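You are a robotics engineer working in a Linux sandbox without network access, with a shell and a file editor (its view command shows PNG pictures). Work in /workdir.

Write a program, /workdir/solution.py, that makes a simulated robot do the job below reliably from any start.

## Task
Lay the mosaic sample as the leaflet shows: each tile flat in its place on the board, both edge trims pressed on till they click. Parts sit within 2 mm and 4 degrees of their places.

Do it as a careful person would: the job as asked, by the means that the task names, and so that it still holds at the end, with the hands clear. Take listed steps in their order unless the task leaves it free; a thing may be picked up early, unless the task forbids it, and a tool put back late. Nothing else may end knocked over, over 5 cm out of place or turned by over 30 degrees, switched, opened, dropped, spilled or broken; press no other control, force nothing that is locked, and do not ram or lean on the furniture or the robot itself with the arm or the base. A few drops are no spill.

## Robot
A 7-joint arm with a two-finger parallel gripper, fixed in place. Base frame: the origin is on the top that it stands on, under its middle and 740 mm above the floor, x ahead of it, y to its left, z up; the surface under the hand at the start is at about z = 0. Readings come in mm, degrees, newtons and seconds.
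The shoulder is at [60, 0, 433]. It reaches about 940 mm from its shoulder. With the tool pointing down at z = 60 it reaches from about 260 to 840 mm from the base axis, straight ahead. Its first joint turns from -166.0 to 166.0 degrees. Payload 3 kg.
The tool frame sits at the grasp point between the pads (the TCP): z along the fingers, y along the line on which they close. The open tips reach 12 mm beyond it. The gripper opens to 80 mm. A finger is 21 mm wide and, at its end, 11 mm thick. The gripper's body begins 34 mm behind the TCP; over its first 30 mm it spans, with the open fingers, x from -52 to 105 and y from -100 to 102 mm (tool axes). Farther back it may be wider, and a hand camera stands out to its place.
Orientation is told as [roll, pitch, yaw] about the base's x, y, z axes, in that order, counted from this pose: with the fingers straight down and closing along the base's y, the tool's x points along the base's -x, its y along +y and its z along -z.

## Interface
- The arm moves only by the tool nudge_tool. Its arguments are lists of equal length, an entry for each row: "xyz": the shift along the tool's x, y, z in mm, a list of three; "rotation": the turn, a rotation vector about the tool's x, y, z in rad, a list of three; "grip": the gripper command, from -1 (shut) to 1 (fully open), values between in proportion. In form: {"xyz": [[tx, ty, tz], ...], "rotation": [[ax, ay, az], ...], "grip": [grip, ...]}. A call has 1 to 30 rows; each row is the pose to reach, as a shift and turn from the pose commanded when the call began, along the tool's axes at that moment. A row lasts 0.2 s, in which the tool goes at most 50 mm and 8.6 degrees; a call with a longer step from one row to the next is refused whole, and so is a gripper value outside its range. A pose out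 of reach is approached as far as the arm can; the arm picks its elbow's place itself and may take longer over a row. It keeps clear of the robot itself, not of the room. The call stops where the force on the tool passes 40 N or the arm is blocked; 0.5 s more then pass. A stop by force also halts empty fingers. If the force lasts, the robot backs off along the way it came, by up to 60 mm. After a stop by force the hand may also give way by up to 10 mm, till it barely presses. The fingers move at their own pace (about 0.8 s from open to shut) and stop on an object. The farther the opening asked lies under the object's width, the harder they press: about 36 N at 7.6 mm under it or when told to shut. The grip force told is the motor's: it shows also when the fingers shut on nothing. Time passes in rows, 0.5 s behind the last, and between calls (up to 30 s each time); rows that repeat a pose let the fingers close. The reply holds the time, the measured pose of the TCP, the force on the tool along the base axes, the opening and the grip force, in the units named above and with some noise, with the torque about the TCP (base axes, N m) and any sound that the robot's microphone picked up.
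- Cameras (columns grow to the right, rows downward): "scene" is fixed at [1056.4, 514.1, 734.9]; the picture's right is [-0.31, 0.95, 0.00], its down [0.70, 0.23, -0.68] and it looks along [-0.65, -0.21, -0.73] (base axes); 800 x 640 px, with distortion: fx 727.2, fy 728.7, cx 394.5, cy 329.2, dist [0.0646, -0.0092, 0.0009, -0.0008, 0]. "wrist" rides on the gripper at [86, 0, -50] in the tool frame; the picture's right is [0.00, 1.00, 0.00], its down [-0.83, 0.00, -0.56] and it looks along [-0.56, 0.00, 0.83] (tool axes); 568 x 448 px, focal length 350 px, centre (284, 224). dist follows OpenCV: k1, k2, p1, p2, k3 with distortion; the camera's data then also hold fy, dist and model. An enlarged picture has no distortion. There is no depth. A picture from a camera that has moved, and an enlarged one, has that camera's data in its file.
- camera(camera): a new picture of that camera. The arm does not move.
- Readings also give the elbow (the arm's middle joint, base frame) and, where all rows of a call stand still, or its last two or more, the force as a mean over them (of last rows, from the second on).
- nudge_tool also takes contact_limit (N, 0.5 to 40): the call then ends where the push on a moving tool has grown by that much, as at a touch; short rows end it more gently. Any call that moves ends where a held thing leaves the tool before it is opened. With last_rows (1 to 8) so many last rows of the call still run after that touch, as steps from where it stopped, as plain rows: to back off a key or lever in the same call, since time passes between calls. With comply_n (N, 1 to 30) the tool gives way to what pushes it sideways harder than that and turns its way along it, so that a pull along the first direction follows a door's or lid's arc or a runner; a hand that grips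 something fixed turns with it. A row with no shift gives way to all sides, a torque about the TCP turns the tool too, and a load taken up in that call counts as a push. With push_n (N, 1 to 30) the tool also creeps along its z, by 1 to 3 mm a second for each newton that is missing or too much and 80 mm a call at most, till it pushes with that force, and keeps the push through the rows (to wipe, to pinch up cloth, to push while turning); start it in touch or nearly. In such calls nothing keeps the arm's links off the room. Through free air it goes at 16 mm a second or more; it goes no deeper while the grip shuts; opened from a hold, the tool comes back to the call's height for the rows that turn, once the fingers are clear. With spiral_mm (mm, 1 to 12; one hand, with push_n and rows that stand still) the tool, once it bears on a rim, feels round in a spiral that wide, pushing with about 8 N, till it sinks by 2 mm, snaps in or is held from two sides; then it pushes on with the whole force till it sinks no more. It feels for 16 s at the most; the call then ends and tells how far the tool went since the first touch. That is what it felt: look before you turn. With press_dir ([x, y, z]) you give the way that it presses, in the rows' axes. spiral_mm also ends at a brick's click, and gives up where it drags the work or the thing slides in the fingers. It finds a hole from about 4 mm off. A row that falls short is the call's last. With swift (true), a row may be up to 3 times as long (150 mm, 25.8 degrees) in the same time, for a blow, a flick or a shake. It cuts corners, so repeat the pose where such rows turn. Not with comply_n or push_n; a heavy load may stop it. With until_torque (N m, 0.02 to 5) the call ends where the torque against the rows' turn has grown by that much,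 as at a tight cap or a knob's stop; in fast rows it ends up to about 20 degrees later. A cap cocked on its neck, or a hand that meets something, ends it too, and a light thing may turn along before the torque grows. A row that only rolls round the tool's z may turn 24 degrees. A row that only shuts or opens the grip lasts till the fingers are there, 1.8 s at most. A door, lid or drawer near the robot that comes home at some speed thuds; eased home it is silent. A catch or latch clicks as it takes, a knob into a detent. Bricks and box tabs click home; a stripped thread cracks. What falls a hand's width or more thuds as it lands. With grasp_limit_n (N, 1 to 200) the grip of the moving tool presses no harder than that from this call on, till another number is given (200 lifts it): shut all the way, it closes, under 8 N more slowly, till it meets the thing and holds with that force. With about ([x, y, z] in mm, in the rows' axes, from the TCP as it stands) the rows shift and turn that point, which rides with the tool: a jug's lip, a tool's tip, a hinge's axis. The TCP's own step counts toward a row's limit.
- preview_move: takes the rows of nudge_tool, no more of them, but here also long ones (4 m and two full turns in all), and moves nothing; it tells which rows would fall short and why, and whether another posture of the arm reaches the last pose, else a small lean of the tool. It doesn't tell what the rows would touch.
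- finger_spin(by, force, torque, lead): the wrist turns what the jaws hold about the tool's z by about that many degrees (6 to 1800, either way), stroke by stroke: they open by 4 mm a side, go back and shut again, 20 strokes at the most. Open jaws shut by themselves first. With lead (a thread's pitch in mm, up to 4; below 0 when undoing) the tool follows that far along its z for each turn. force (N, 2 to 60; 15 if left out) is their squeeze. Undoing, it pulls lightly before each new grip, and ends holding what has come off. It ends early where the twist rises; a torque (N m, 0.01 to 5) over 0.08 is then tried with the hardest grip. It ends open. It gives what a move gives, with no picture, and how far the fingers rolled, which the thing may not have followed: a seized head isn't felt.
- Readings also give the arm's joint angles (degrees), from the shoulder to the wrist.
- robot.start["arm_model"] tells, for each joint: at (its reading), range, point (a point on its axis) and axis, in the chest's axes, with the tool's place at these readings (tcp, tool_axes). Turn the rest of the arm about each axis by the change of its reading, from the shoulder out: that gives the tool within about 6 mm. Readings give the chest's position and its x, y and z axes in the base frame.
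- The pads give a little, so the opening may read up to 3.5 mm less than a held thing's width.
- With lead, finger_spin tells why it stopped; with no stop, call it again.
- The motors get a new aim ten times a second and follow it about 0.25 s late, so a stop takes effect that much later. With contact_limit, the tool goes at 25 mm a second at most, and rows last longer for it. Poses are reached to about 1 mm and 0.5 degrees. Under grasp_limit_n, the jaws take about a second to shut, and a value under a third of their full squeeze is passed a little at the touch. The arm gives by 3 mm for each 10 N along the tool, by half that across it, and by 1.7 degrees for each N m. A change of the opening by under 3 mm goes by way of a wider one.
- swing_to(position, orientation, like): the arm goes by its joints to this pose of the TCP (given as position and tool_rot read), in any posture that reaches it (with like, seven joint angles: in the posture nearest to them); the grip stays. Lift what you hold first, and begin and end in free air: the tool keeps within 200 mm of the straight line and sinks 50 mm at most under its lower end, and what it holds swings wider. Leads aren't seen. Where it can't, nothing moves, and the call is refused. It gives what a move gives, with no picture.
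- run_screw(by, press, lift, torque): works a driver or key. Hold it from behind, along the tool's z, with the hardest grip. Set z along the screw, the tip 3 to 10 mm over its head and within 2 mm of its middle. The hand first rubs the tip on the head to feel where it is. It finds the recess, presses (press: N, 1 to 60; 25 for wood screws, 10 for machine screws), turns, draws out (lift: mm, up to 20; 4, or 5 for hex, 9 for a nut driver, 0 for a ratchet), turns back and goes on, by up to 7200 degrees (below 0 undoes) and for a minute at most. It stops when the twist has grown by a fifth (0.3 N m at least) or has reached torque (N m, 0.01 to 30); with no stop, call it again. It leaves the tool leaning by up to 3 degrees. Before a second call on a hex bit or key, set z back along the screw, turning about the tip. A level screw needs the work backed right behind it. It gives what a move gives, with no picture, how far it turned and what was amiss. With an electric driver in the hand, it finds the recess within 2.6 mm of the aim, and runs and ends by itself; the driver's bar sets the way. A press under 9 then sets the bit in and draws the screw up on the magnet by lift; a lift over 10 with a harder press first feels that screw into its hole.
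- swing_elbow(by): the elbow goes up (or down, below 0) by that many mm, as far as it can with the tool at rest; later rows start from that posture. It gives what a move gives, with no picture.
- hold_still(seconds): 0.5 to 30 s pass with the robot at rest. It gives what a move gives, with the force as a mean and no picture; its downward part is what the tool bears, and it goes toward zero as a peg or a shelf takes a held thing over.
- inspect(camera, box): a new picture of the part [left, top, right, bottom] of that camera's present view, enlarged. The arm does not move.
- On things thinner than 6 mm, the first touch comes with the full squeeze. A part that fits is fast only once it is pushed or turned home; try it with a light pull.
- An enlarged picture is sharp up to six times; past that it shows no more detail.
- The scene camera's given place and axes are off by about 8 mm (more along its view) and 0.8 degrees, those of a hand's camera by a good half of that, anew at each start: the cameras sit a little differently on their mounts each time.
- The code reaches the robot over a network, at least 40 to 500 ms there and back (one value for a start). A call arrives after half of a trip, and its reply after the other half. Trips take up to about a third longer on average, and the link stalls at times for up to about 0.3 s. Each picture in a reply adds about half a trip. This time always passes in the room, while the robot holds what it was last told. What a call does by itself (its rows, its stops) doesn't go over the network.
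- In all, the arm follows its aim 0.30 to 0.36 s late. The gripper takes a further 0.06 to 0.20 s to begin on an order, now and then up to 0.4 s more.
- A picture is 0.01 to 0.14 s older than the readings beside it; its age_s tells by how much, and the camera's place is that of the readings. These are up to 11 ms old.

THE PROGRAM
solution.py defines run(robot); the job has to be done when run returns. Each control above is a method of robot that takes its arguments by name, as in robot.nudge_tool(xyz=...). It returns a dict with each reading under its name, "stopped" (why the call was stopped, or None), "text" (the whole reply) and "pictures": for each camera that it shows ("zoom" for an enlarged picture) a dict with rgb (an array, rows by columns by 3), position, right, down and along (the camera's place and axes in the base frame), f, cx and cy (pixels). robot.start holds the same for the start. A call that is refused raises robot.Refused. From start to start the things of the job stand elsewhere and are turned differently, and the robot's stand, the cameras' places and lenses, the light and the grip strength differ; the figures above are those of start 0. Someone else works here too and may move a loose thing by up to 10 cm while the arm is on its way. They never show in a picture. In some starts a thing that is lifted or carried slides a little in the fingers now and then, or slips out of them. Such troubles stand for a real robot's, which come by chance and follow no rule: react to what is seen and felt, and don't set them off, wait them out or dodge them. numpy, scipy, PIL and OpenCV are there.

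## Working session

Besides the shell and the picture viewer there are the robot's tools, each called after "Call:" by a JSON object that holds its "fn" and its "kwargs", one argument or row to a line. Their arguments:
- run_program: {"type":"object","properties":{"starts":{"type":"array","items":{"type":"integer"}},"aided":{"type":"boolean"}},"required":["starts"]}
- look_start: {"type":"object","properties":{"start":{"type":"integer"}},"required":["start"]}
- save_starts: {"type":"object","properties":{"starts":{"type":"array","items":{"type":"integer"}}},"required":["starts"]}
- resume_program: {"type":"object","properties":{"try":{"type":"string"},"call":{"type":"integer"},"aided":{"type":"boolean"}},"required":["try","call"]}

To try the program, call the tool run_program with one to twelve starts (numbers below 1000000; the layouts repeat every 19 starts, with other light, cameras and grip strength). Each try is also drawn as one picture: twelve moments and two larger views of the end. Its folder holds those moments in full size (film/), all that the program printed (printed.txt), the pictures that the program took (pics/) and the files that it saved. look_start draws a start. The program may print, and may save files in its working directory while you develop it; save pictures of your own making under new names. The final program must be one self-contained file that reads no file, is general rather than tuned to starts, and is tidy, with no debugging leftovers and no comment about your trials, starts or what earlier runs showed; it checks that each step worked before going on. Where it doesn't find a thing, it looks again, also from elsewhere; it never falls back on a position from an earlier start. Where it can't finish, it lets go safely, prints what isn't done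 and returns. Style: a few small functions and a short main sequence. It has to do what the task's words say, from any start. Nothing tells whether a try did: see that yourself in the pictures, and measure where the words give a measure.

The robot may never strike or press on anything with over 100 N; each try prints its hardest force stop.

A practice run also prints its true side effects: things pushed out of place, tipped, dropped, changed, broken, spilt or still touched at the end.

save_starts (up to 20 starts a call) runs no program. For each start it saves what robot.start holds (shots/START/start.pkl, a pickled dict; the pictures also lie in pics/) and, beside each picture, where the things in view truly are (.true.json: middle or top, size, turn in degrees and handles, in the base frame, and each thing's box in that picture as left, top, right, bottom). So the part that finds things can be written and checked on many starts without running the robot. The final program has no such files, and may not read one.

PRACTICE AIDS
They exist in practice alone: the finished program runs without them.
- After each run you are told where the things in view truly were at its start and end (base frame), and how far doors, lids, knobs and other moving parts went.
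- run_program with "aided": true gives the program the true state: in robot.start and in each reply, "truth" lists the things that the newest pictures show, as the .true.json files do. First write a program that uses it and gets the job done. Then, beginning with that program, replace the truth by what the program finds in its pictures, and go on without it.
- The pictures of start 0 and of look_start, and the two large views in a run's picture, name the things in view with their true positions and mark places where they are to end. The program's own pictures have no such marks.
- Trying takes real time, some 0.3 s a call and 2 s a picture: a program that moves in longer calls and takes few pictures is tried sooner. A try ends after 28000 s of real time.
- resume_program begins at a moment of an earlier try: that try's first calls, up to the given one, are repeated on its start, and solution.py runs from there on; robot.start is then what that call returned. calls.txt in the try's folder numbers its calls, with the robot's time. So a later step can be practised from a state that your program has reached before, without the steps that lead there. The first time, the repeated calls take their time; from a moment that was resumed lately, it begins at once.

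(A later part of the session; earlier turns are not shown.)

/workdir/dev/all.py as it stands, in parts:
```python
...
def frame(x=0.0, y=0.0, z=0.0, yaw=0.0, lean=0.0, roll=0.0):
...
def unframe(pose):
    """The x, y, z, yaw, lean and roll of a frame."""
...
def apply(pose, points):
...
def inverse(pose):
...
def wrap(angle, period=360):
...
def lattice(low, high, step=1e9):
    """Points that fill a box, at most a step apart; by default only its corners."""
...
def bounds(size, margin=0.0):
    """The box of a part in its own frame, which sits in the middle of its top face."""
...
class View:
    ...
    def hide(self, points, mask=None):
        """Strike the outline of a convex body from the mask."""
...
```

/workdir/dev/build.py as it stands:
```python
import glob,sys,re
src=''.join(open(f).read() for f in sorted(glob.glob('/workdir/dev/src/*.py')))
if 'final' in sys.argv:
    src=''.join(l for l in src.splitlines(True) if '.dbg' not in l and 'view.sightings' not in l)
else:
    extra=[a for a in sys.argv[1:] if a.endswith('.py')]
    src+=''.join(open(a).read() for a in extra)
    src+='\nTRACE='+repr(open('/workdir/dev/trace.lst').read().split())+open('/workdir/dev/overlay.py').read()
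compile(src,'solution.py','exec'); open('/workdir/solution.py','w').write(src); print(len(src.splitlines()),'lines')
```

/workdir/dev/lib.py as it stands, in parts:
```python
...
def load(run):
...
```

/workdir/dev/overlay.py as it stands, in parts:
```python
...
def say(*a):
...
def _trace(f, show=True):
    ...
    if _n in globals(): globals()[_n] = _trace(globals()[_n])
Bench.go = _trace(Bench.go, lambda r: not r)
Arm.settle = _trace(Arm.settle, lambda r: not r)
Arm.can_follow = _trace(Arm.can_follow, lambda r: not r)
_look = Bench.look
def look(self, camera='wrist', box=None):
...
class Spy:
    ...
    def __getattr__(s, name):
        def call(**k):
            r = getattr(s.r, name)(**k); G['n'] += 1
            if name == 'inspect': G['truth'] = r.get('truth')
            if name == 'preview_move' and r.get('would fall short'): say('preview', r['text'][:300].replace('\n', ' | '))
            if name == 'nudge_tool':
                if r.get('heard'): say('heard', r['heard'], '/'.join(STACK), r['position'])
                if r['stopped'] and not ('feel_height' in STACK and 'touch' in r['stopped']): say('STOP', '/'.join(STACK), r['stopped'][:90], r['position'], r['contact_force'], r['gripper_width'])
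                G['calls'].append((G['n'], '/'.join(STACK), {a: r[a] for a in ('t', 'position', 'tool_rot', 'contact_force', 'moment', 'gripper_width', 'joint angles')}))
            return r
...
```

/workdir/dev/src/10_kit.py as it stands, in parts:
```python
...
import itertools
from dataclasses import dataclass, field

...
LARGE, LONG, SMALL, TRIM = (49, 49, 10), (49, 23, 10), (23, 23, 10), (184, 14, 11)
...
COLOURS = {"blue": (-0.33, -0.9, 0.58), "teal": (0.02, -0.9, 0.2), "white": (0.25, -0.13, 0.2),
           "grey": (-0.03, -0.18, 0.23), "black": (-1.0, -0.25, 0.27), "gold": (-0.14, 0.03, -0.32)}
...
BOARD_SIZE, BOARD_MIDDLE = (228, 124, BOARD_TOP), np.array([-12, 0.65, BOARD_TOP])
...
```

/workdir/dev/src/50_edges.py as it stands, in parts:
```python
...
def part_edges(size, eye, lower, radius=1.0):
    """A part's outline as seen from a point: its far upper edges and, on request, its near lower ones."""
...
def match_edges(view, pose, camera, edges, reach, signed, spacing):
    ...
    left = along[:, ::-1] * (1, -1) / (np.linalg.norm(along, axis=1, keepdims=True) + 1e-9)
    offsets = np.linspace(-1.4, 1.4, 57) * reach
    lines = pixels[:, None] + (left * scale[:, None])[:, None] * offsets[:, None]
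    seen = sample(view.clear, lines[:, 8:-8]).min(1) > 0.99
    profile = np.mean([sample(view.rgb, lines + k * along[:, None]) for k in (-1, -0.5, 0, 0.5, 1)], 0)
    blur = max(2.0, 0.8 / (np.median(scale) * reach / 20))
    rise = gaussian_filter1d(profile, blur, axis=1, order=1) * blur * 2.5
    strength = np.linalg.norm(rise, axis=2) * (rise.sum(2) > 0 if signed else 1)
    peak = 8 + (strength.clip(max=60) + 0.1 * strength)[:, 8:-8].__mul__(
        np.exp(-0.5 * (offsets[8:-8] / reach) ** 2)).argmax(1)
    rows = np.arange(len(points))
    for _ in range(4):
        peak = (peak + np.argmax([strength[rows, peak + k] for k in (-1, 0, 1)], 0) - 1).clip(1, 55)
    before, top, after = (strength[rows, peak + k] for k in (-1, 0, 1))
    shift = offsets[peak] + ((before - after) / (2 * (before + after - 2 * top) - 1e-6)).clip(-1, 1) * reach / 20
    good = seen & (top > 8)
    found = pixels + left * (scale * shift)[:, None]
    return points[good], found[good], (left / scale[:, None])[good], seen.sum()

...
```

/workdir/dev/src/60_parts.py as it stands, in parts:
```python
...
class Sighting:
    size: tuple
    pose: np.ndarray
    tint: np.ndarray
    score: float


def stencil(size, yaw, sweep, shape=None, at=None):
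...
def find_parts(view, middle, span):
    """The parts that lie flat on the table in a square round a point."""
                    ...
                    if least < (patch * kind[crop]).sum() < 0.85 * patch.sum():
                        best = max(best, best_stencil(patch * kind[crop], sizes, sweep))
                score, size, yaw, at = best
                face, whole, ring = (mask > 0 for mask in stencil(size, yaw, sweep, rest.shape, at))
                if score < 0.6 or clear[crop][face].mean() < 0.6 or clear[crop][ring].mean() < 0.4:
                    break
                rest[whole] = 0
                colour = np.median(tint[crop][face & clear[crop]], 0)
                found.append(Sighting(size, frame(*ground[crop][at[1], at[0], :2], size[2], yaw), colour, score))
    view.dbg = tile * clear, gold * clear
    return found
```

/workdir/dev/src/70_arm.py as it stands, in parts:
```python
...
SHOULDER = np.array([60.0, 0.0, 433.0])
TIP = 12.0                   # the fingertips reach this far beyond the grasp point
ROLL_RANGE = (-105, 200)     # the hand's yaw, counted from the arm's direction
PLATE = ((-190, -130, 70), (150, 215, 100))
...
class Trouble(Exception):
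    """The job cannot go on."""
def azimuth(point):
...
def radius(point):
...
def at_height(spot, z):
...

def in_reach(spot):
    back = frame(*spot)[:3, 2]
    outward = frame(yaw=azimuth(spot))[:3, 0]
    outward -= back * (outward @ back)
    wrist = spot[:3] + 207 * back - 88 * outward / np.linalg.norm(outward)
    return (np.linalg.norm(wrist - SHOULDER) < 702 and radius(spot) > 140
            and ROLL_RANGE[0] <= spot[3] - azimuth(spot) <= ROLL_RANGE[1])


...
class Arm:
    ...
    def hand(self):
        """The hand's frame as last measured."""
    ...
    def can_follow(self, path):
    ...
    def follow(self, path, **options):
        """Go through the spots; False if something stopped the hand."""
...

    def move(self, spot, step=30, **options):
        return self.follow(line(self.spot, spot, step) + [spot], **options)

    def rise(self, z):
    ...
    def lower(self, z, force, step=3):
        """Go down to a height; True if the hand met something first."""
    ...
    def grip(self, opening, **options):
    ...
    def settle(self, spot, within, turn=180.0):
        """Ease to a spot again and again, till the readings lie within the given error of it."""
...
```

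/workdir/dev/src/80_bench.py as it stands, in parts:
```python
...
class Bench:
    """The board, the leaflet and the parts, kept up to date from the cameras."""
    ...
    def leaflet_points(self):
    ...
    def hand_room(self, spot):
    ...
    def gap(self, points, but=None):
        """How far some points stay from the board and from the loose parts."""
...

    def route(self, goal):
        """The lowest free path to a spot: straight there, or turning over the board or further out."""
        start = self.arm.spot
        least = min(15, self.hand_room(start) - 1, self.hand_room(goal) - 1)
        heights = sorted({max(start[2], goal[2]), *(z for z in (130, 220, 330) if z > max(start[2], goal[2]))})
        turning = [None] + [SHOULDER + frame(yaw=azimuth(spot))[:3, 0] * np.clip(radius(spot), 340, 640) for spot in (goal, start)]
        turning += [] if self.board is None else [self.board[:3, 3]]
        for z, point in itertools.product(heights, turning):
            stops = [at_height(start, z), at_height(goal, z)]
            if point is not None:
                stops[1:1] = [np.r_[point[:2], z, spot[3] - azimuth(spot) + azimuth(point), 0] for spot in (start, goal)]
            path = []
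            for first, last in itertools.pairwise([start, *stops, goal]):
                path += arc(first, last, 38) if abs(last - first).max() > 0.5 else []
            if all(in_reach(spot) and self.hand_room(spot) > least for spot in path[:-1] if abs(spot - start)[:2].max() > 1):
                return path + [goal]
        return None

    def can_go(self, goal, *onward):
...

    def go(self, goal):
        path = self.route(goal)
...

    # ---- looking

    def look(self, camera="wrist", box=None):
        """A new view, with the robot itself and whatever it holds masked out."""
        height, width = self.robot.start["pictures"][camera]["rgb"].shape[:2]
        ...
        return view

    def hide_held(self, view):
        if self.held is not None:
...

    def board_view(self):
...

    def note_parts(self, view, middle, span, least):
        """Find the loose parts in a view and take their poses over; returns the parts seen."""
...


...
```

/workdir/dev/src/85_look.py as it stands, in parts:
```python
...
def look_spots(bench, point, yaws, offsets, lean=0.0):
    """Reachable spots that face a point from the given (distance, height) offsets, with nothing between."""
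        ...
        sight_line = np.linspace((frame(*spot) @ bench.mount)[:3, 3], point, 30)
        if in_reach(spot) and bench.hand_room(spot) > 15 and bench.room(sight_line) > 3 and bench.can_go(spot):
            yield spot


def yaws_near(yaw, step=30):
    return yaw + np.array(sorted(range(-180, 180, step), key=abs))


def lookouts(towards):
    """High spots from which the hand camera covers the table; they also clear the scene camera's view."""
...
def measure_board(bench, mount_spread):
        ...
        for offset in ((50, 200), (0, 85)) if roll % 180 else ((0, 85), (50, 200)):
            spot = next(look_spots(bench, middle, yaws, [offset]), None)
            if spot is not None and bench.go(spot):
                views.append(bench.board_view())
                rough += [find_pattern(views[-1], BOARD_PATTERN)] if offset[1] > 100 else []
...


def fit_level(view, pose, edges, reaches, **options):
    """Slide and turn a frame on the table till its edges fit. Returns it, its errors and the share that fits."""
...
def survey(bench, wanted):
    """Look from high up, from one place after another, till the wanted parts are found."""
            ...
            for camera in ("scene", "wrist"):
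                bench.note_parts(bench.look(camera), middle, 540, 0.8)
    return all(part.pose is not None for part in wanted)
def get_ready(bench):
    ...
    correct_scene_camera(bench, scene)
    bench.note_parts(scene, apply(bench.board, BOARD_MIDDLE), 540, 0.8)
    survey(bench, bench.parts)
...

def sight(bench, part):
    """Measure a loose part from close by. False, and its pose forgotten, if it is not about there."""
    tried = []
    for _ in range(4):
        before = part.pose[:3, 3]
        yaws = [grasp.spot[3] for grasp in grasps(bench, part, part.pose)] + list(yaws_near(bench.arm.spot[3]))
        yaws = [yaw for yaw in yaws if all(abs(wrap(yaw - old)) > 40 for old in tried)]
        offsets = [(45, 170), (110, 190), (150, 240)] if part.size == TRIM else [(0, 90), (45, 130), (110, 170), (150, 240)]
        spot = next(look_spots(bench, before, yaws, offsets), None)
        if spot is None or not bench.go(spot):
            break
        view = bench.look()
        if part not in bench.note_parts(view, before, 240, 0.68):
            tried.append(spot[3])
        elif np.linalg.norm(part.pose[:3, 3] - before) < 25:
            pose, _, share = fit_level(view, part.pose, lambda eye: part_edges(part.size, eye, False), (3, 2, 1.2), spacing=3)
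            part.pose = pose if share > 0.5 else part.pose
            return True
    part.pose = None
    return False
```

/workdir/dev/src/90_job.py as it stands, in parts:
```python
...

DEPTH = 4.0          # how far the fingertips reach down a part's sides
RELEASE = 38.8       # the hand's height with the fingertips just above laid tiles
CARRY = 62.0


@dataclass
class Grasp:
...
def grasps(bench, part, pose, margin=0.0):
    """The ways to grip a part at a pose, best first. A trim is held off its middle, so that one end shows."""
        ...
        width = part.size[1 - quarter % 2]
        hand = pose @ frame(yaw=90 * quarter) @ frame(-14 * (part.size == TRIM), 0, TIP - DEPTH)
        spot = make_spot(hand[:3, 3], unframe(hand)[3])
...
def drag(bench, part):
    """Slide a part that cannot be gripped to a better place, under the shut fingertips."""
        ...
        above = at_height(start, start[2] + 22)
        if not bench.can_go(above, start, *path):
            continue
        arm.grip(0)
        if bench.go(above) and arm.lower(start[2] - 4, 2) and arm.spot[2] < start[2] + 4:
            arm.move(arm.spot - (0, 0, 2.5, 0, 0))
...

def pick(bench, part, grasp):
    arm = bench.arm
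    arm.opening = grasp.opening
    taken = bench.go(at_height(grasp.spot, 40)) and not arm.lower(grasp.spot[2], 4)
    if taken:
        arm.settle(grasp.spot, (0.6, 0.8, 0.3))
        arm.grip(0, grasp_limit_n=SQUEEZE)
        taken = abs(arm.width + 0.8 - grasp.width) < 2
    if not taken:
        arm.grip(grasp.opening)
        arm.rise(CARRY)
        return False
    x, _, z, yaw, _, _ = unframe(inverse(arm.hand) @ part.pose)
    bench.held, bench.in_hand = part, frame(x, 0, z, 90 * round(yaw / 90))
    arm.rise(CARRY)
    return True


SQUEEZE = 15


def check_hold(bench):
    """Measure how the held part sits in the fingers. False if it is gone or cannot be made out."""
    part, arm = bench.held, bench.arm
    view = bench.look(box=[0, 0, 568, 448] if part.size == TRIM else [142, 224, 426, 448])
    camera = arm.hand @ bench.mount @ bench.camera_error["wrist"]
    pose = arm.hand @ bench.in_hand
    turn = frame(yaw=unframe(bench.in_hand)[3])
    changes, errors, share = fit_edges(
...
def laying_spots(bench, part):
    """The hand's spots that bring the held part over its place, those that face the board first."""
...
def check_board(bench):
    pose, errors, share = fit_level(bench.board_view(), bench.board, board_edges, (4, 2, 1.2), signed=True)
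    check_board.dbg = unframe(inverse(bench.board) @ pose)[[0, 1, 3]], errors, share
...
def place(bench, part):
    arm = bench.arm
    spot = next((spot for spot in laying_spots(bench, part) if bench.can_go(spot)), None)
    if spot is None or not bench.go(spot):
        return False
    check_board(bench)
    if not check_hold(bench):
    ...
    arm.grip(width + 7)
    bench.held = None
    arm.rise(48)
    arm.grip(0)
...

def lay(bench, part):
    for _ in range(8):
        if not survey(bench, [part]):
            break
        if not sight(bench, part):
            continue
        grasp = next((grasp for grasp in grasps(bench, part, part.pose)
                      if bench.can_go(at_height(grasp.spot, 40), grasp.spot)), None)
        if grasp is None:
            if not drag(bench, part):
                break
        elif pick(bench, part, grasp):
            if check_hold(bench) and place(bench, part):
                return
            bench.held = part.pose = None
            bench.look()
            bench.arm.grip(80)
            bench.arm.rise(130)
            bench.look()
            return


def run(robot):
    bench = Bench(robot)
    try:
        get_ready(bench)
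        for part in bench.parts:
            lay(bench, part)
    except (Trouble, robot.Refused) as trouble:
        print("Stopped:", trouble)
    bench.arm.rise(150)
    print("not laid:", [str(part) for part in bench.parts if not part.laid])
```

View /workdir/v/a.png

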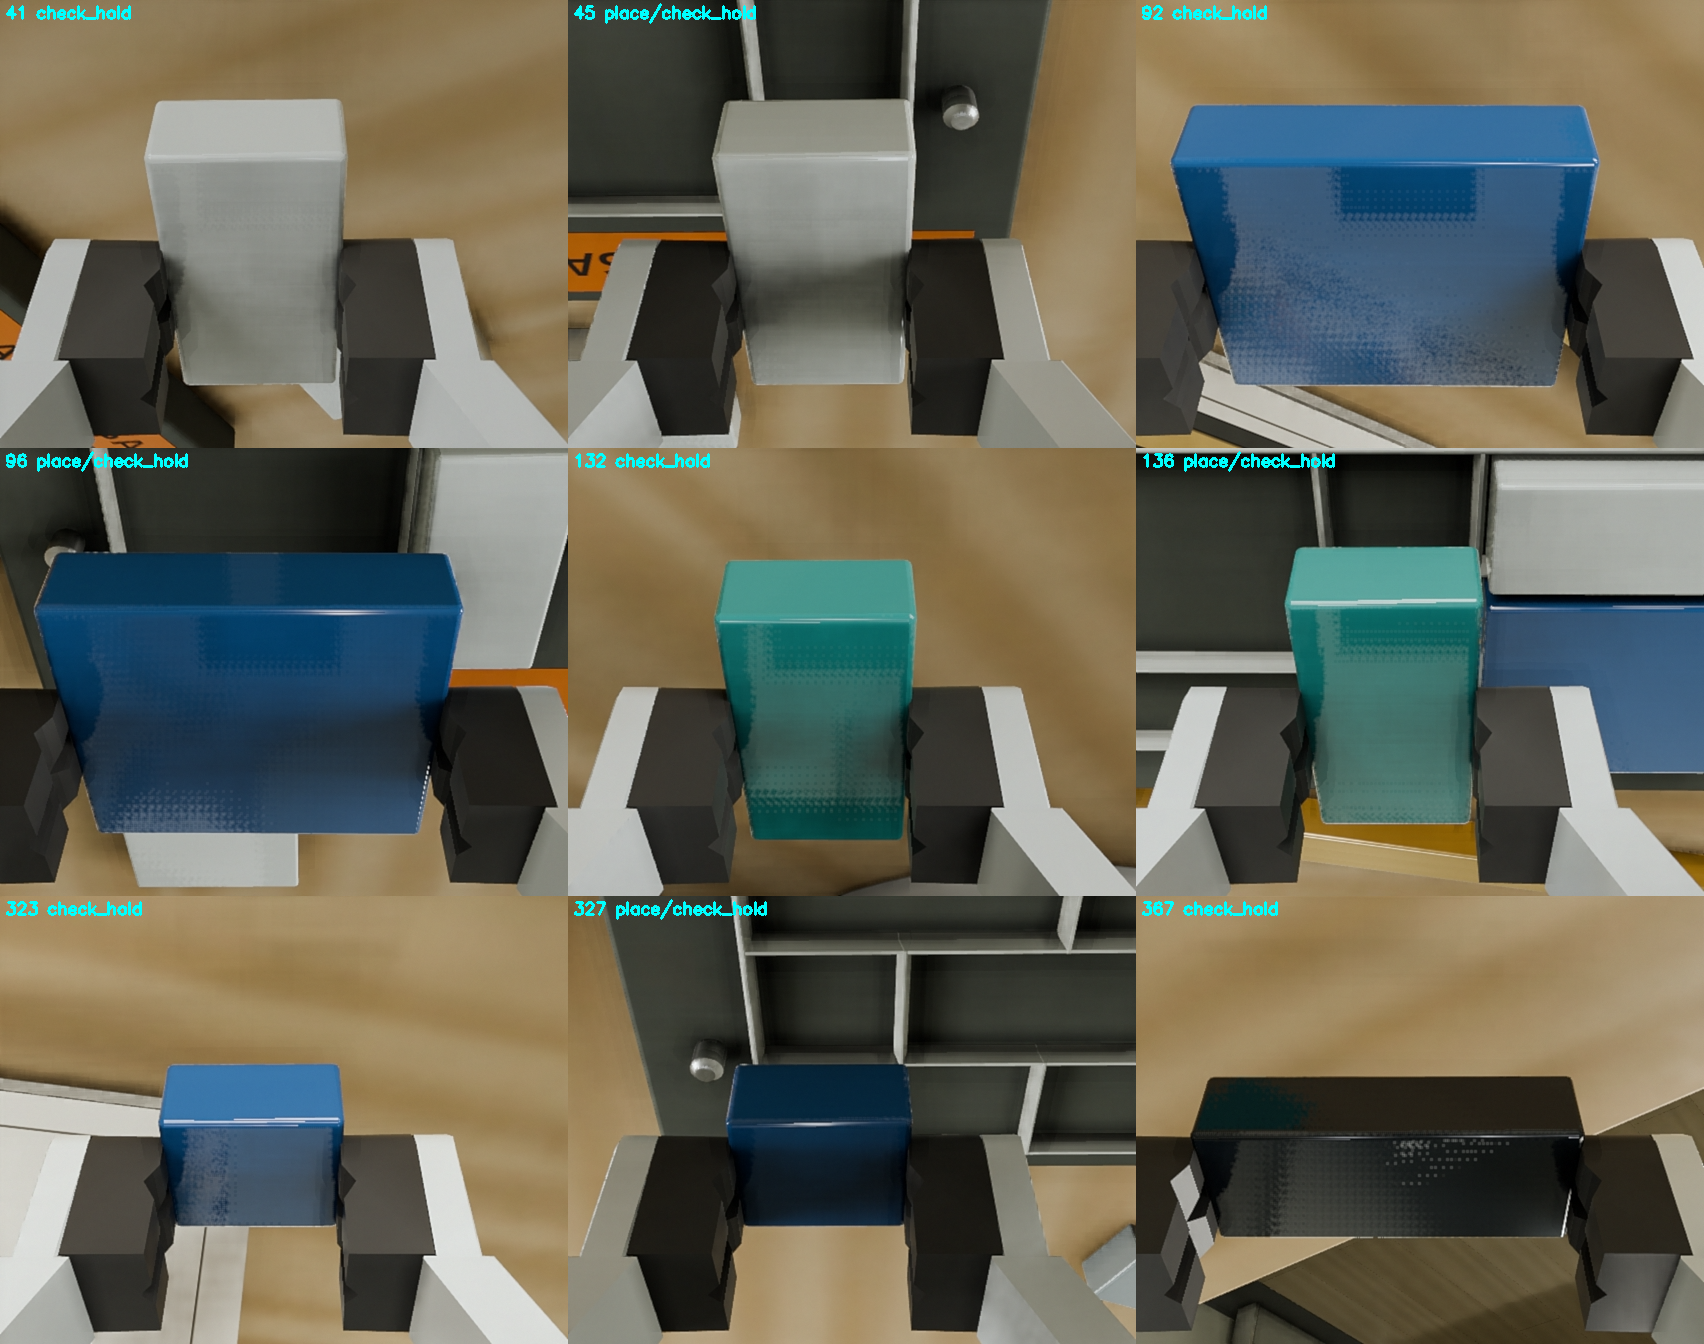

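View /workdir/runs/011_start3/film.png

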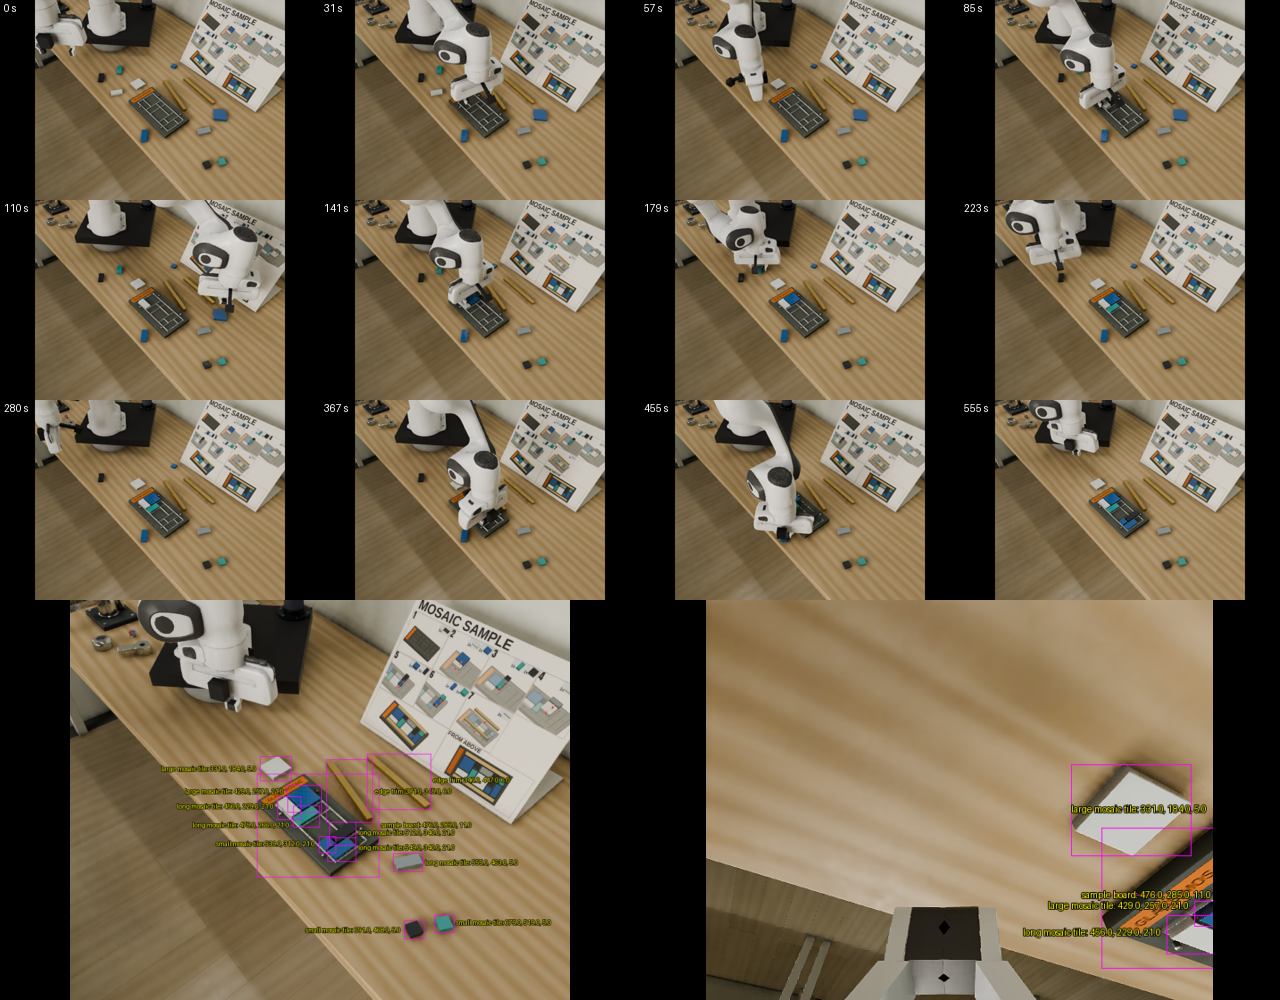

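```bash
cd /workdir; cat runs/011_start3/printed.txt | tail -5; cd dev; cat t6.py; python3 - <<'E'
from lib import *
L,C=load(11)
print(L[5]['truth'] if L[5]['truth'] is None else L[5]['truth'][:2])
print([(l['n'],l['tag'].split('/')[-1][:9]) for l in L])
E
```

```text
not laid: ['black small tile', 'white large tile', 'grey long tile', 'teal small tile', 'gold edge trim', 'gold edge trim']
calls 551 pics 48 real 629 cpu 41
from lib import *
import time,sys
def true_parts(T):
    P=[t for t in T if 'tile' in t['name'] or 'trim' in t['name']]
    return [(tuple(int(a) for a in t['size']),frame(*t['centre'][:2],t['size'][2],t['yaw'])) for t in P]
names=['blueL','white','blackS','teal','grey','whiteL','black','blueS','tealS','blue','trim','trim']
I=[]
if __name__=='__main__':
  for s in range(19):
    v=start_view(s,'scene'); T=truth(s); B=find_pattern(v,BOARD_PATTERN); Lf=find_pattern(v,LEAFLET_PATTERN)
    v.hide(apply(B@frame(*BOARD_MIDDLE),lattice(*bounds(BOARD_SIZE,4))))
    v.hide(apply(Lf,np.r_[on_sheet([(-215,-6),(215,-6),(-215,300),(215,300)]),[(-215,195,0),(215,195,0)]]))
    v.hide(lattice((-195,-135,65),(155,220,105)))
    [v.hide(lattice(*b,50)) for b in STAND]
    t=time.time(); F=find_parts(v,B[:3,3],560); t=time.time()-t
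    D=B@inverse(true_board(T)); P=true_parts(T); out=''; used=set()
    for n,(size,pose) in zip(names,P):
        p=D@pose; d=[np.linalg.norm(f.pose[:2,3]-p[:2,3]) if f.size==size else 1e9 for f in F]; k=int(np.argmin(d))
        if d[k]>28: out+=' MISS:'+n
        else: used.add(k); out+=' %.2f'%F[k].score
    print(s,'%.1fs'%t,out,'| extra',[(f.size[:2],round(f.score,2)) for k,f in enumerate(F) if k not in used])
    I.append(cv2.resize(np.dstack([v.dbg[0]*255,v.dbg[1]*200,v.dbg[1]*255]).astype('u1')[::-1],(400,400),interpolation=cv2.INTER_AREA))
  cv2.imwrite('../v/a.png',grid(I,5))
[{'name': 'sample board', 'centre': [476.0, 285.0, 11.0], 'size': [228.0, 124.0, 22.0], 'yaw': 45.0, 'tilt': 0, 'foot_top_z': [0.0, 22.0]}, {'name': 'large mosaic tile', 'centre': [474.0, 528.0, 5.0], 'size': [49.0, 49.0, 10.0], 'yaw': -2.0, 'tilt': 0, 'foot_top_z': [0.0, 10.0]}]
[(2, 'find_fixt'), (5, 'measure_b'), (8, 'measure_b'), (11, 'measure_b'), (14, 'measure_b'), (17, 'measure_b'), (20, 'measure_b'), (23, 'measure_b'), (26, 'measure_b'), (29, 'measure_l'), (32, 'sight'), (41, 'check_hol'), (44, 'check_boa'), (45, 'check_hol'), (67, 'check_hol'), (77, 'sight'), (92, 'check_hol'), (95, 'check_boa'), (96, 'check_hol'), (111, 'check_hol'), (121, 'sight'), (132, 'check_hol'), (135, 'check_boa'), (136, 'check_hol'), (151, 'check_hol'), (161, 'sight'), (165, 'sight'), (169, 'sight'), (173, 'sight'), (300, 'sight'), (323, 'check_hol'), (326, 'check_boa'), (327, 'check_hol'), (340, 'check_hol'), (350, 'sight'), (367, 'check_hol'), (370, 'check_boa'), (371, 'check_hol'), (390, 'check_hol'), (400, 'sight'), (411, 'check_hol'), (414, 'check_boa'), (415, 'check_hol'), (420, 'check_hol'), (431, 'sight'), (434, 'sight'), (438, 'sight'), (442, 'sight')]
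```

```bash
cd /workdir/dev; python3 - <<'E'
import re
def sub(f,a,b):
    s=open('src/'+f).read(); assert s.count(a)==1,(f,a,s.count(a)); open('src/'+f,'w').write(s.replace(a,b))
def between(f,a,b,new):
    s=open('src/'+f).read(); i=s.index(a); j=len(s) if b is None else s.index(b,i); open('src/'+f,'w').write(s[:i]+new+s[j:])
sub('10_kit.py','dataclass, field','dataclass')
sub('50_edges.py','''    peak = 8 + (strength.clip(max=60) + 0.1 * strength)[:, 8:-8].__mul__(
        np.exp(-0.5 * (offsets[8:-8] / reach) ** 2)).argmax(1)
''','''    merit = (strength.clip(max=60) + 0.1 * strength) * np.exp(-0.5 * (offsets / reach) ** 2)
    peak = 8 + merit[:, 8:-8].argmax(1)
''')
sub('60_parts.py','''    score: float
''','''    score: float
    whole: bool
''')
sub('60_parts.py','''                found.append(Sighting(size, frame(*ground[crop][at[1], at[0], :2], size[2], yaw), colour, score))
''','''                pose = frame(*ground[crop][at[1], at[0], :2], size[2], yaw)
                found.append(Sighting(size, pose, colour, score, clear[crop][ring].mean() > 0.85))
''')
sub('70_arm.py','''def in_reach(spot):''','''def gate(spot):
    """The spot itself or, near the stand, one further out, where the arm is free to rise and turn."""
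    return spot + np.r_[max(380 - radius(spot), 0) * frame(yaw=azimuth(spot))[:3, 0], 0, 0]


def in_reach(spot):''')
sub('70_arm.py','''    def move(self, spot, step=30, **options):''','''    def untwist(self):
        """Bring the elbow back up after it has swung aside."""
        if abs(self.reply["joint angles"][2]) > 12 and radius(self.spot) > 330 and self.spot[2] > 50:
            self.reply = self.robot.swing_elbow(by=200)

    def move(self, spot, step=30, **options):''')
between('80_bench.py','    def route(self, goal):','    # ---- looking','''    def routes(self, goal):
        """Free paths to a spot, low and direct ones first; others turn further out or over the board."""
        start = self.arm.spot
        least = min(15, self.hand_room(start) - 1, self.hand_room(goal) - 1)
        lowest = max(start[2], goal[2], CARRY)
        turning = [SHOULDER + frame(yaw=azimuth(spot))[:3, 0] * np.clip(radius(spot), 380, 640) for spot in (start, goal)]
        turning += [] if self.board is None else [self.board[:3, 3]]
        for z in [lowest] + [z for z in (130, 220, 330) if z > lowest]:
            first, last = (gate(at_height(spot, max(spot[2], CARRY))) for spot in (start, goal))
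            ways = [[at_height(start, z), at_height(goal, z)]] if z < 140 else []
            for point in [None] + turning:
                turn = [] if point is None else [np.r_[point[:2], z, spot[3] - azimuth(spot) + azimuth(point), 0] for spot in (start, goal)]
                ways.append([at_height(start, first[2]), first, at_height(first, z), *turn,
                             at_height(last, z), last, at_height(goal, last[2])])
            for stops, shape in itertools.product(ways, (line, arc)):
                legs = [(a, b) for a, b in itertools.pairwise([start, *stops, goal]) if abs(b - a).max() > 0.5]
                path = [spot for leg in legs for spot in shape(*leg, 38)]
                if all(in_reach(spot) and self.hand_room(spot) > least for spot in path[:-1] if abs(spot - start)[:2].max() > 1):
                    yield path + [goal] * 2
                    if shape is line:
                        ways.remove(stops)

    def go(self, goal, *onward):
        """Move to a spot, provided that the arm can get there and then on to the further spots."""
        self.arm.untwist()
        for path in itertools.islice(self.routes(goal), 6):
            if self.arm.can_follow(path + list(onward)):
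                return self.arm.follow(path)
        return False

''')
between('80_bench.py','''            for stops, shape in itertools.product(ways, (line, arc)):''','    def go(self','''            for stops in ways:
                legs = [(a, b) for a, b in itertools.pairwise([start, *stops, goal]) if abs(b - a).max() > 0.5]
                for shape in (line, arc):
                    path = [spot for leg in legs for spot in shape(*leg, 38)] + [goal]
                    if all(in_reach(spot) and self.hand_room(spot) > least for spot in path if abs(spot - start)[:2].max() > 1):
                        yield path
                        break

''')
between('80_bench.py','    def note_parts(',None,'''    def note_parts(self, view, middle, span):
        """Bring the loose parts' poses up to date from a view; returns each seen part's sighting."""
        view.hide(self.leaflet_points())
        view.hide(apply(self.board @ frame(*BOARD_MIDDLE), lattice(*bounds(BOARD_SIZE, 3), 40)))
        sightings = find_parts(self.hide_parts(view), middle, span)
        parts = [part for part in self.parts if not part.laid and part is not self.held]
        costs = np.array([[misfit(part, seen) for seen in sightings] + [6.5] * len(parts) for part in parts])
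        matched = {parts[row]: sightings[column] for row, column in zip(*linear_sum_assignment(costs))
                   if column < len(sightings)}
        for part, seen in matched.items():
            part.pose = seen.pose if seen.whole else part.pose
        view.sightings = sightings
        return matched


def misfit(part, seen):
    """How badly a sighting suits a part. Away from the part's last place, only a plain one will do."""
    colour = np.linalg.norm((seen.tint - COLOURS[part.colour]) / (0.35, 0.2, 0.12)) if part.size != TRIM else 1
    moved = 100 if part.pose is None else np.linalg.norm(part.pose[:2, 3] - seen.pose[:2, 3])
    if seen.size == part.size and moved < 25 and seen.score > 0.65:
        return colour + moved / 25
    if seen.size == part.size and moved < 160 and seen.score > 0.8 and seen.whole:
        return colour + 2 + 5 * (1 - seen.score)
    return 100.0
''')
between('80_bench.py','    def hide_held(','    def note_parts(','''    def hide_parts(self, view):
        """Mask the laid parts and the held one."""
        for part in self.parts:
            if part.laid or part is self.held:
                pose = self.board @ part.place if part.laid else self.arm.hand @ self.in_hand
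                view.hide(apply(pose, lattice(*bounds(part.size, 2 if part.laid else 4), 30)))
        return view

''')
sub('80_bench.py','''        """A new view, with the robot itself and whatever it holds masked out."""''','''        """A new view, with the robot itself masked out."""''')
sub('70_arm.py','''ROLL_RANGE =''','''CARRY = 62.0                 # the hand's height on its way over the table
ROLL_RANGE =''')
sub('85_look.py',''' and bench.can_go(spot):
            yield spot
''',''':
            yield spot


def go_to_one(bench, spots, tries=6):
    """Move to the first of some spots that the arm can get to."""
    return any(bench.go(spot) for spot in itertools.islice(spots, tries))
''')
sub('85_look.py','''            spot = next(look_spots(bench, middle, yaws, [offset]), None)
            if spot is not None and bench.go(spot):
                views.append(bench.board_view())''','''            if go_to_one(bench, look_spots(bench, middle, yaws, [offset])):
                views.append(bench.hide_parts(bench.look()))''')
sub('85_look.py','''    bench.note_parts(scene, apply(bench.board, BOARD_MIDDLE), 540, 0.8)''','''    bench.note_parts(scene, apply(bench.board, BOARD_MIDDLE), 540)''')
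sub('85_look.py','''bench.look(camera), middle, 540, 0.8)''','''bench.look(camera), middle, 540)''')
between('85_look.py','def sight(',None,'''def sight(bench, part):
    """Measure a loose part from close by. False, and its pose forgotten, if it is not about there."""
    tried = []
    for _ in range(4):
        before = part.pose[:3, 3]
        yaws = [grasp.spot[3] for grasp in grasps(bench, part, part.pose)] + list(yaws_near(bench.arm.spot[3]))
        yaws = [yaw for yaw in yaws if all(abs(wrap(yaw - old)) > 40 for old in tried)]
        offsets = [(0, 90), (45, 130)] * (part.size != TRIM and len(tried) < 2) + [(45, 170), (110, 190), (150, 240)]
        if not go_to_one(bench, look_spots(bench, before, yaws, offsets), 12):
            break
        view = bench.look()
        seen = bench.note_parts(view, before, 240).get(part)
        if seen is None:
            tried.append(bench.arm.spot[3])
        elif np.linalg.norm(seen.pose[:3, 3] - before) < 25:
            pose, _, share = fit_level(view, seen.pose, lambda eye: part_edges(part.size, eye, False), (3, 2, 1.2), spacing=3)
            part.pose = pose if share > 0.5 else seen.pose
            sight.dbg = seen.score, seen.whole, seen.tint, share, part.pose
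            return True
    part.pose = None
    return False
''')
sub('90_job.py','''DEPTH = 4.0          # how far the fingertips reach down a part's sides
RELEASE = 38.8       # the hand's height with the fingertips just above laid tiles
CARRY = 62.0
''','''RELEASE = 38.8       # the hand's height with the fingertips just above laid tiles
SQUEEZE = 15
''')
sub('90_job.py','''@ frame(-14 * (part.size == TRIM), 0, TIP - DEPTH)''','''@ (frame(-14, 0, TIP - 5) if part.size == TRIM else frame(0, 0, TIP - 6.5))''')
sub('90_job.py','''        if not bench.can_go(above, start, *path):
            continue
        arm.grip(0)
        if bench.go(above) and arm.lower(''','''        arm.opening = 0
        if not bench.go(above, start, *path):
            continue
        arm.grip(0)
        if arm.lower(''')
between('90_job.py','def pick(','def check_hold','''def pick(bench, part, grasp):
    """Grip the part below the hand and lift it."""
    arm = bench.arm
    arm.grip(grasp.opening)
    taken = not arm.lower(grasp.spot[2], 4)
    if taken:
        arm.settle(grasp.spot, (0.6, 0.8, 0.4))
        arm.grip(0, grasp_limit_n=SQUEEZE)
        taken = abs(arm.width + 0.8 - grasp.width) < 2
    if taken:
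        x, _, z, yaw, _, _ = unframe(inverse(arm.hand) @ part.pose)
        bench.held, bench.in_hand = part, frame(x, 0, z, 90 * round(yaw / 90))
    else:
        arm.grip(grasp.opening)
    arm.rise(CARRY)
    return taken


def still_held(bench):
    """False if the part has slipped out; it is then expected below the hand."""
    if bench.held is not None and bench.arm.width < 8:
        x, y, _, yaw, _, _ = unframe(bench.arm.hand @ bench.in_hand)
        bench.held.pose = frame(x, y, bench.held.size[2], yaw)
        bench.held = None
    return bench.held is not None


''')
sub('90_job.py','fit_level(bench.board_view(),','fit_level(bench.hide_parts(bench.look()),')
sub('90_job.py','''    spot = next((spot for spot in laying_spots(bench, part) if bench.can_go(spot)), None)
    if spot is None or not bench.go(spot):
        return False
''','''    for spot in laying_spots(bench, part):
        if bench.go(spot, at_height(spot, RELEASE)) or not still_held(bench):
            break
    else:
        raise Trouble(f"the place of the {part} is out of reach")
    if not still_held(bench):
        return False
''')
sub('90_job.py','''    check_hold(bench)
    arm.grip(width + 7)''','''    if not still_held(bench):
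        return False
    check_hold(bench)
    arm.grip(width + 7)''')
between('90_job.py','def lay(',None,'''def lay(bench, part):
    for _ in range(8):
        if not survey(bench, [part]):
            break
        if not sight(bench, part):
            continue
        for grasp in grasps(bench, part, part.pose):
            bench.arm.opening = grasp.opening
            if bench.go(at_height(grasp.spot, 40), grasp.spot):
                break
        else:
            if drag(bench, part):
                continue
            break
        if pick(bench, part, grasp) and still_held(bench):
            check_hold(bench)
            if place(bench, part):
                return
            if still_held(bench) or bench.gap(part.pose[:3, 3][None], part) < 0 or part.pose[2, 3] > 20:
                bench.look()
                bench.arm.grip(80)
                bench.arm.rise(130)
                bench.look()
                bench.held = part.pose = None
                return


def run(robot):
    bench = Bench(robot)
    try:
        get_ready(bench)
        for part in bench.parts:
            lay(bench, part)
    except (Trouble, robot.Refused) as trouble:
        print("Stopped:", trouble)
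    bench.arm.rise(150)
    bench.look()
    print("not laid:", [str(part) for part in bench.parts if not part.laid])
''')
sub('90_job.py','''    bench.held = None
    arm.rise(48)''','''    bench.held, part.pose = None, bench.board @ part.place
    arm.rise(48)''')
s=open('overlay.py').read()
s=s.replace("Bench.go = _trace","Arm.untwist = _trace(Arm.untwist, False)\nBench.go = _trace").replace("Arm.can_follow = _trace(Arm.can_follow, lambda r: not r)\n","")
s=s.replace("            if name == 'inspect'","            if name == 'swing_elbow': say('elbow', r['joint angles'])\n            if name == 'inspect'")
s=s.replace("say('preview', r['text'][:300].replace('\\n', ' | '))","say('preview', r['would fall short'][:110])")
open('overlay.py','w').write(s)
E
grep -n preview overlay.py; python3 build.py
```

```text
58:            if name == 'preview_move' and r.get('would fall short'): say('preview', r['would fall short'][:110])
1175 lines
```

Call:
{"fn": "run_program", "kwargs": {
  "starts": [3,1,2,7],
  "aided": true
}}

```text
start 3: the program ran to its end; ended at 505 s after 382 calls; force stops 0; side effects: none; picture: runs/013_start3/film.png
truly, at the start (base frame, mm): sample board middle [476.0, 285.0, 11.0], turned 45.0 degrees; large mosaic tile middle [474.0, 528.0, 5.0], turned -2.0 degrees; long mosaic tile middle [389.0, 102.0, 5.0], turned -72.0 degrees; small mosaic tile middle [691.0, 468.0, 5.0], turned 25.0 degrees; long mosaic tile middle [246.0, 86.0, 5.0], turned -175.0 degrees; long mosaic tile middle [555.0, 463.0, 5.0], turned 109.0 degrees; large mosaic tile middle [331.0, 184.0, 5.0], turned 45.0 degrees; long mosaic tile middle [305.0, 14.0, 5.0], turned -172.0 degrees; small mosaic tile middle [196.0, 336.0, 5.0],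 turned 58.0 degrees; small mosaic tile middle [675.0, 519.0, 5.0], turned 108.0 degrees; long mosaic tile middle [596.0, 246.0, 5.0], turned 180.0 degrees; edge trim middle [381.0, 345.0, 6.0], turned 31.0 degrees; edge trim middle [346.0, 447.0, 6.0], turned 41.0 degrees
truly, at the end (base frame, mm): sample board middle [476.0, 285.0, 11.0], turned 45.0 degrees; large mosaic tile middle [436.0, 418.0, 5.0], turned 31.0 degrees; long mosaic tile middle [456.0, 229.0, 21.0], turned 45.0 degrees; small mosaic tile middle [691.0, 468.0, 5.0], turned 25.0 degrees; long mosaic tile middle [475.0, 266.0, 21.0], turned 135.0 degrees; long mosaic tile middle [475.0, 321.0, 21.0], turned 45.0 degrees; large mosaic tile middle [503.0, 294.0, 21.0], turned 45.0 degrees; long mosaic tile middle [512.0, 340.0, 21.0], turned -45.0 degrees; small mosaic tile middle [539.0, 313.0, 21.0], turned -45.0 degrees; small mosaic tile middle [675.0, 519.0, 5.0], turned 108.0 degrees; long mosaic tile middle [549.0, 340.0, 21.0], turned 135.0 degrees; edge trim middle [518.0, 260.0, 22.0], turned 45.0 degrees; edge trim middle [346.0, 447.0, 6.0], turned 41.0 degrees; leaflet middle [231.0, 581.0, 133.0], turned 47.0 degrees
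not laid: ['blue large tile', 'black small tile', 'teal small tile', 'gold edge trim']
calls 382 pics 59 real 291 cpu 23

start 1: the program ran to its end; ended at 569 s after 412 calls; force stops 0; side effects: none; picture: runs/013_start1/film.png
truly, at the start (base frame, mm): sample board middle [403.0, -250.0, 11.0], turned -3.0 degrees; large mosaic tile middle [675.0, -310.0, 5.0], turned 93.0 degrees; long mosaic tile middle [199.0, -307.0, 5.0], turned -165.0 degrees; small mosaic tile middle [307.0, -356.0, 5.0], turned -42.0 degrees; long mosaic tile middle [237.0, -228.0, 5.0], turned -42.0 degrees; long mosaic tile middle [574.0, -259.0, 5.0], turned 38.0 degrees; large mosaic tile middle [149.0, -196.0, 5.0], turned -69.0 degrees; long mosaic tile middle [275.0, -45.0, 5.0], turned -44.0 degrees; small mosaic tile middle [342.0, -5.0, 5.0], turned 147.0 degrees; small mosaic tile middle [764.0, -241.0, 5.0], turned 140.0 degrees; long mosaic tile middle [755.0, -145.0, 5.0], turned -19.0 degrees; edge trim middle [451.0, -78.0, 6.0], turned 5.0 degrees; edge trim middle [624.0, -87.0, 6.0], turned 105.0 degrees; leaflet middle [463.0, 166.0, 133.0], turned 8.0 degrees
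truly, at the end (base frame, mm): sample board middle [403.0, -250.0, 11.0], turned -3.0 degrees; large mosaic tile middle [351.0, -235.0, 21.0], turned 178.0 degrees; long mosaic tile middle [349.0, -274.0, 21.0], turned 177.0 degrees; small mosaic tile middle [391.0, -223.0, 21.0], turned -3.0 degrees; long mosaic tile middle [389.0, -263.0, 21.0], turned -93.0 degrees; long mosaic tile middle [430.0, -225.0, 21.0], turned -2.0 degrees; large mosaic tile middle [428.0, -264.0, 21.0], turned 177.0 degrees; long mosaic tile middle [275.0, -45.0, 5.0], turned -44.0 degrees; small mosaic tile middle [342.0, -5.0, 5.0], turned 147.0 degrees; small mosaic tile middle [494.0, -229.0, 21.0], turned 177.0 degrees; long mosaic tile middle [599.0, -226.0, 5.0], turned -82.0 degrees; edge trim middle [406.0, -299.0, 28.0], turned -3.0 degrees; edge trim middle [417.0, -203.0, 22.0], turned -3.0 degrees; leaflet middle [463.0, 166.0, 133.0], turned 8.0 degrees
not laid: ['blue small tile', 'black long tile', 'blue long tile', 'gold edge trim']
calls 412 pics 66 real 323 cpu 23

start 2: the program ran to its end; ended at 706 s after 488 calls; force stops 0; side effects: none; picture: runs/013_start2/film.png
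truly, at the start (base frame, mm): sample board middle [563.0, -194.0, 11.0], turned 3.0 degrees; large mosaic tile middle [846.0, -112.0, 5.0], turned 118.0 degrees; long mosaic tile middle [532.0, 31.0, 5.0], turned -21.0 degrees; small mosaic tile middle [704.0, -290.0, 5.0], turned -2.0 degrees; long mosaic tile middle [413.0, -247.0, 5.0], turned 85.0 degrees; long mosaic tile middle [808.0, -258.0, 5.0], turned 90.0 degrees; large mosaic tile middle [351.0, -115.0, 5.0], turned 15.0 degrees; long mosaic tile middle [289.0, -150.0, 5.0], turned 84.0 degrees; small mosaic tile middle [339.0, -264.0, 5.0], turned -44.0 degrees; small mosaic tile middle [640.0, -79.0, 5.0], turned -18.0 degrees; long mosaic tile middle [665.0, -7.0, 5.0], turned -58.0 degrees; edge trim middle [746.0, -150.0, 6.0], turned 76.0 degrees; edge trim middle [421.0, -36.0, 6.0], turned -15.0 degrees; leaflet middle [495.0, 196.0, 133.0], turned 6.0 degrees
truly, at the end (base frame, mm): sample board middle [563.0, -194.0, 11.0], turned 3.0 degrees; large mosaic tile middle [846.0, -112.0, 5.0], turned 118.0 degrees; long mosaic tile middle [511.0, -223.0, 21.0], turned -177.0 degrees; small mosaic tile middle [548.0, -170.0, 21.0], turned 3.0 degrees; long mosaic tile middle [550.0, -208.0, 21.0], turned 93.0 degrees; long mosaic tile middle [808.0, -258.0, 5.0], turned 90.0 degrees; large mosaic tile middle [589.0, -206.0, 21.0], turned 3.0 degrees; long mosaic tile middle [626.0, -178.0, 21.0], turned 94.0 degrees; small mosaic tile middle [629.0, -217.0, 21.0], turned 3.0 degrees; small mosaic tile middle [652.0, -163.0, 21.0], turned -86.0 degrees; long mosaic tile middle [653.0, -203.0, 21.0], turned -87.0 degrees; edge trim middle [573.0, -243.0, 28.0], turned 4.0 degrees; edge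 trim middle [572.0, -146.0, 22.0], turned 3.0 degrees; leaflet middle [495.0, 196.0, 133.0], turned 6.0 degrees
not laid: ['blue large tile', 'grey long tile', 'gold edge trim']
calls 488 pics 84 real 434 cpu 29

start 7: the program ran to its end; ended at 552 s after 419 calls; force stops 0; side effects: none; picture: runs/013_start7/film.png
truly, at the start (base frame, mm): sample board middle [461.0, 286.0, 11.0], turned 40.0 degrees; large mosaic tile middle [576.0, 413.0, 5.0], turned 96.0 degrees; long mosaic tile middle [185.0, 176.0, 5.0], turned -160.0 degrees; small mosaic tile middle [424.0, 496.0, 5.0], turned -58.0 degrees; long mosaic tile middle [273.0, 74.0, 5.0], turned 77.0 degrees; long mosaic tile middle [471.0, 535.0, 5.0], turned -10.0 degrees; large mosaic tile middle [324.0, 148.0, 5.0], turned 118.0 degrees; long mosaic tile middle [334.0, 407.0, 5.0], turned -141.0 degrees; small mosaic tile middle [252.0, 314.0, 5.0], turned 56.0 degrees; small mosaic tile middle [679.0, 436.0, 5.0], turned -148.0 degrees; long mosaic tile middle [638.0, 529.0, 5.0], turned -126.0 degrees; edge trim middle [385.0, 360.0, 6.0], turned 46.0 degrees; edge trim middle [593.0, 264.0, 6.0], turned 51.0 degrees; leaflet middle [300.0, 619.0, 133.0], turned 46.0 degrees
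truly, at the end (base frame, mm): sample board middle [461.0, 286.0, 11.0], turned 40.0 degrees; large mosaic tile middle [412.0, 262.0, 21.0], turned 130.0 degrees; small mosaic tile middle [434.0, 297.0, 21.0], turned -49.0 degrees; long mosaic tile middle [458.0, 267.0, 21.0], turned 130.0 degrees; long mosaic tile middle [463.0, 322.0, 21.0], turned -140.0 degrees; large mosaic tile middle [489.0, 292.0, 21.0], turned 39.0 degrees; long mosaic tile middle [502.0, 337.0, 21.0], turned 130.0 degrees; small mosaic tile middle [527.0, 307.0, 21.0], turned 40.0 degrees; small mosaic tile middle [514.0, 364.0, 21.0], turned -140.0 degrees; long mosaic tile middle [638.0, 529.0, 5.0], turned -126.0 degrees; edge trim middle [516.0, 271.0, 28.0], turned 40.0 degrees; edge trim middle [440.0, 331.0, 22.0], turned 40.0 degrees; leaflet middle [300.0, 619.0, 133.0], turned 46.0 degrees
not laid: ['white long tile', 'blue long tile', 'gold edge trim']
calls 419 pics 66 real 323 cpu 29
```

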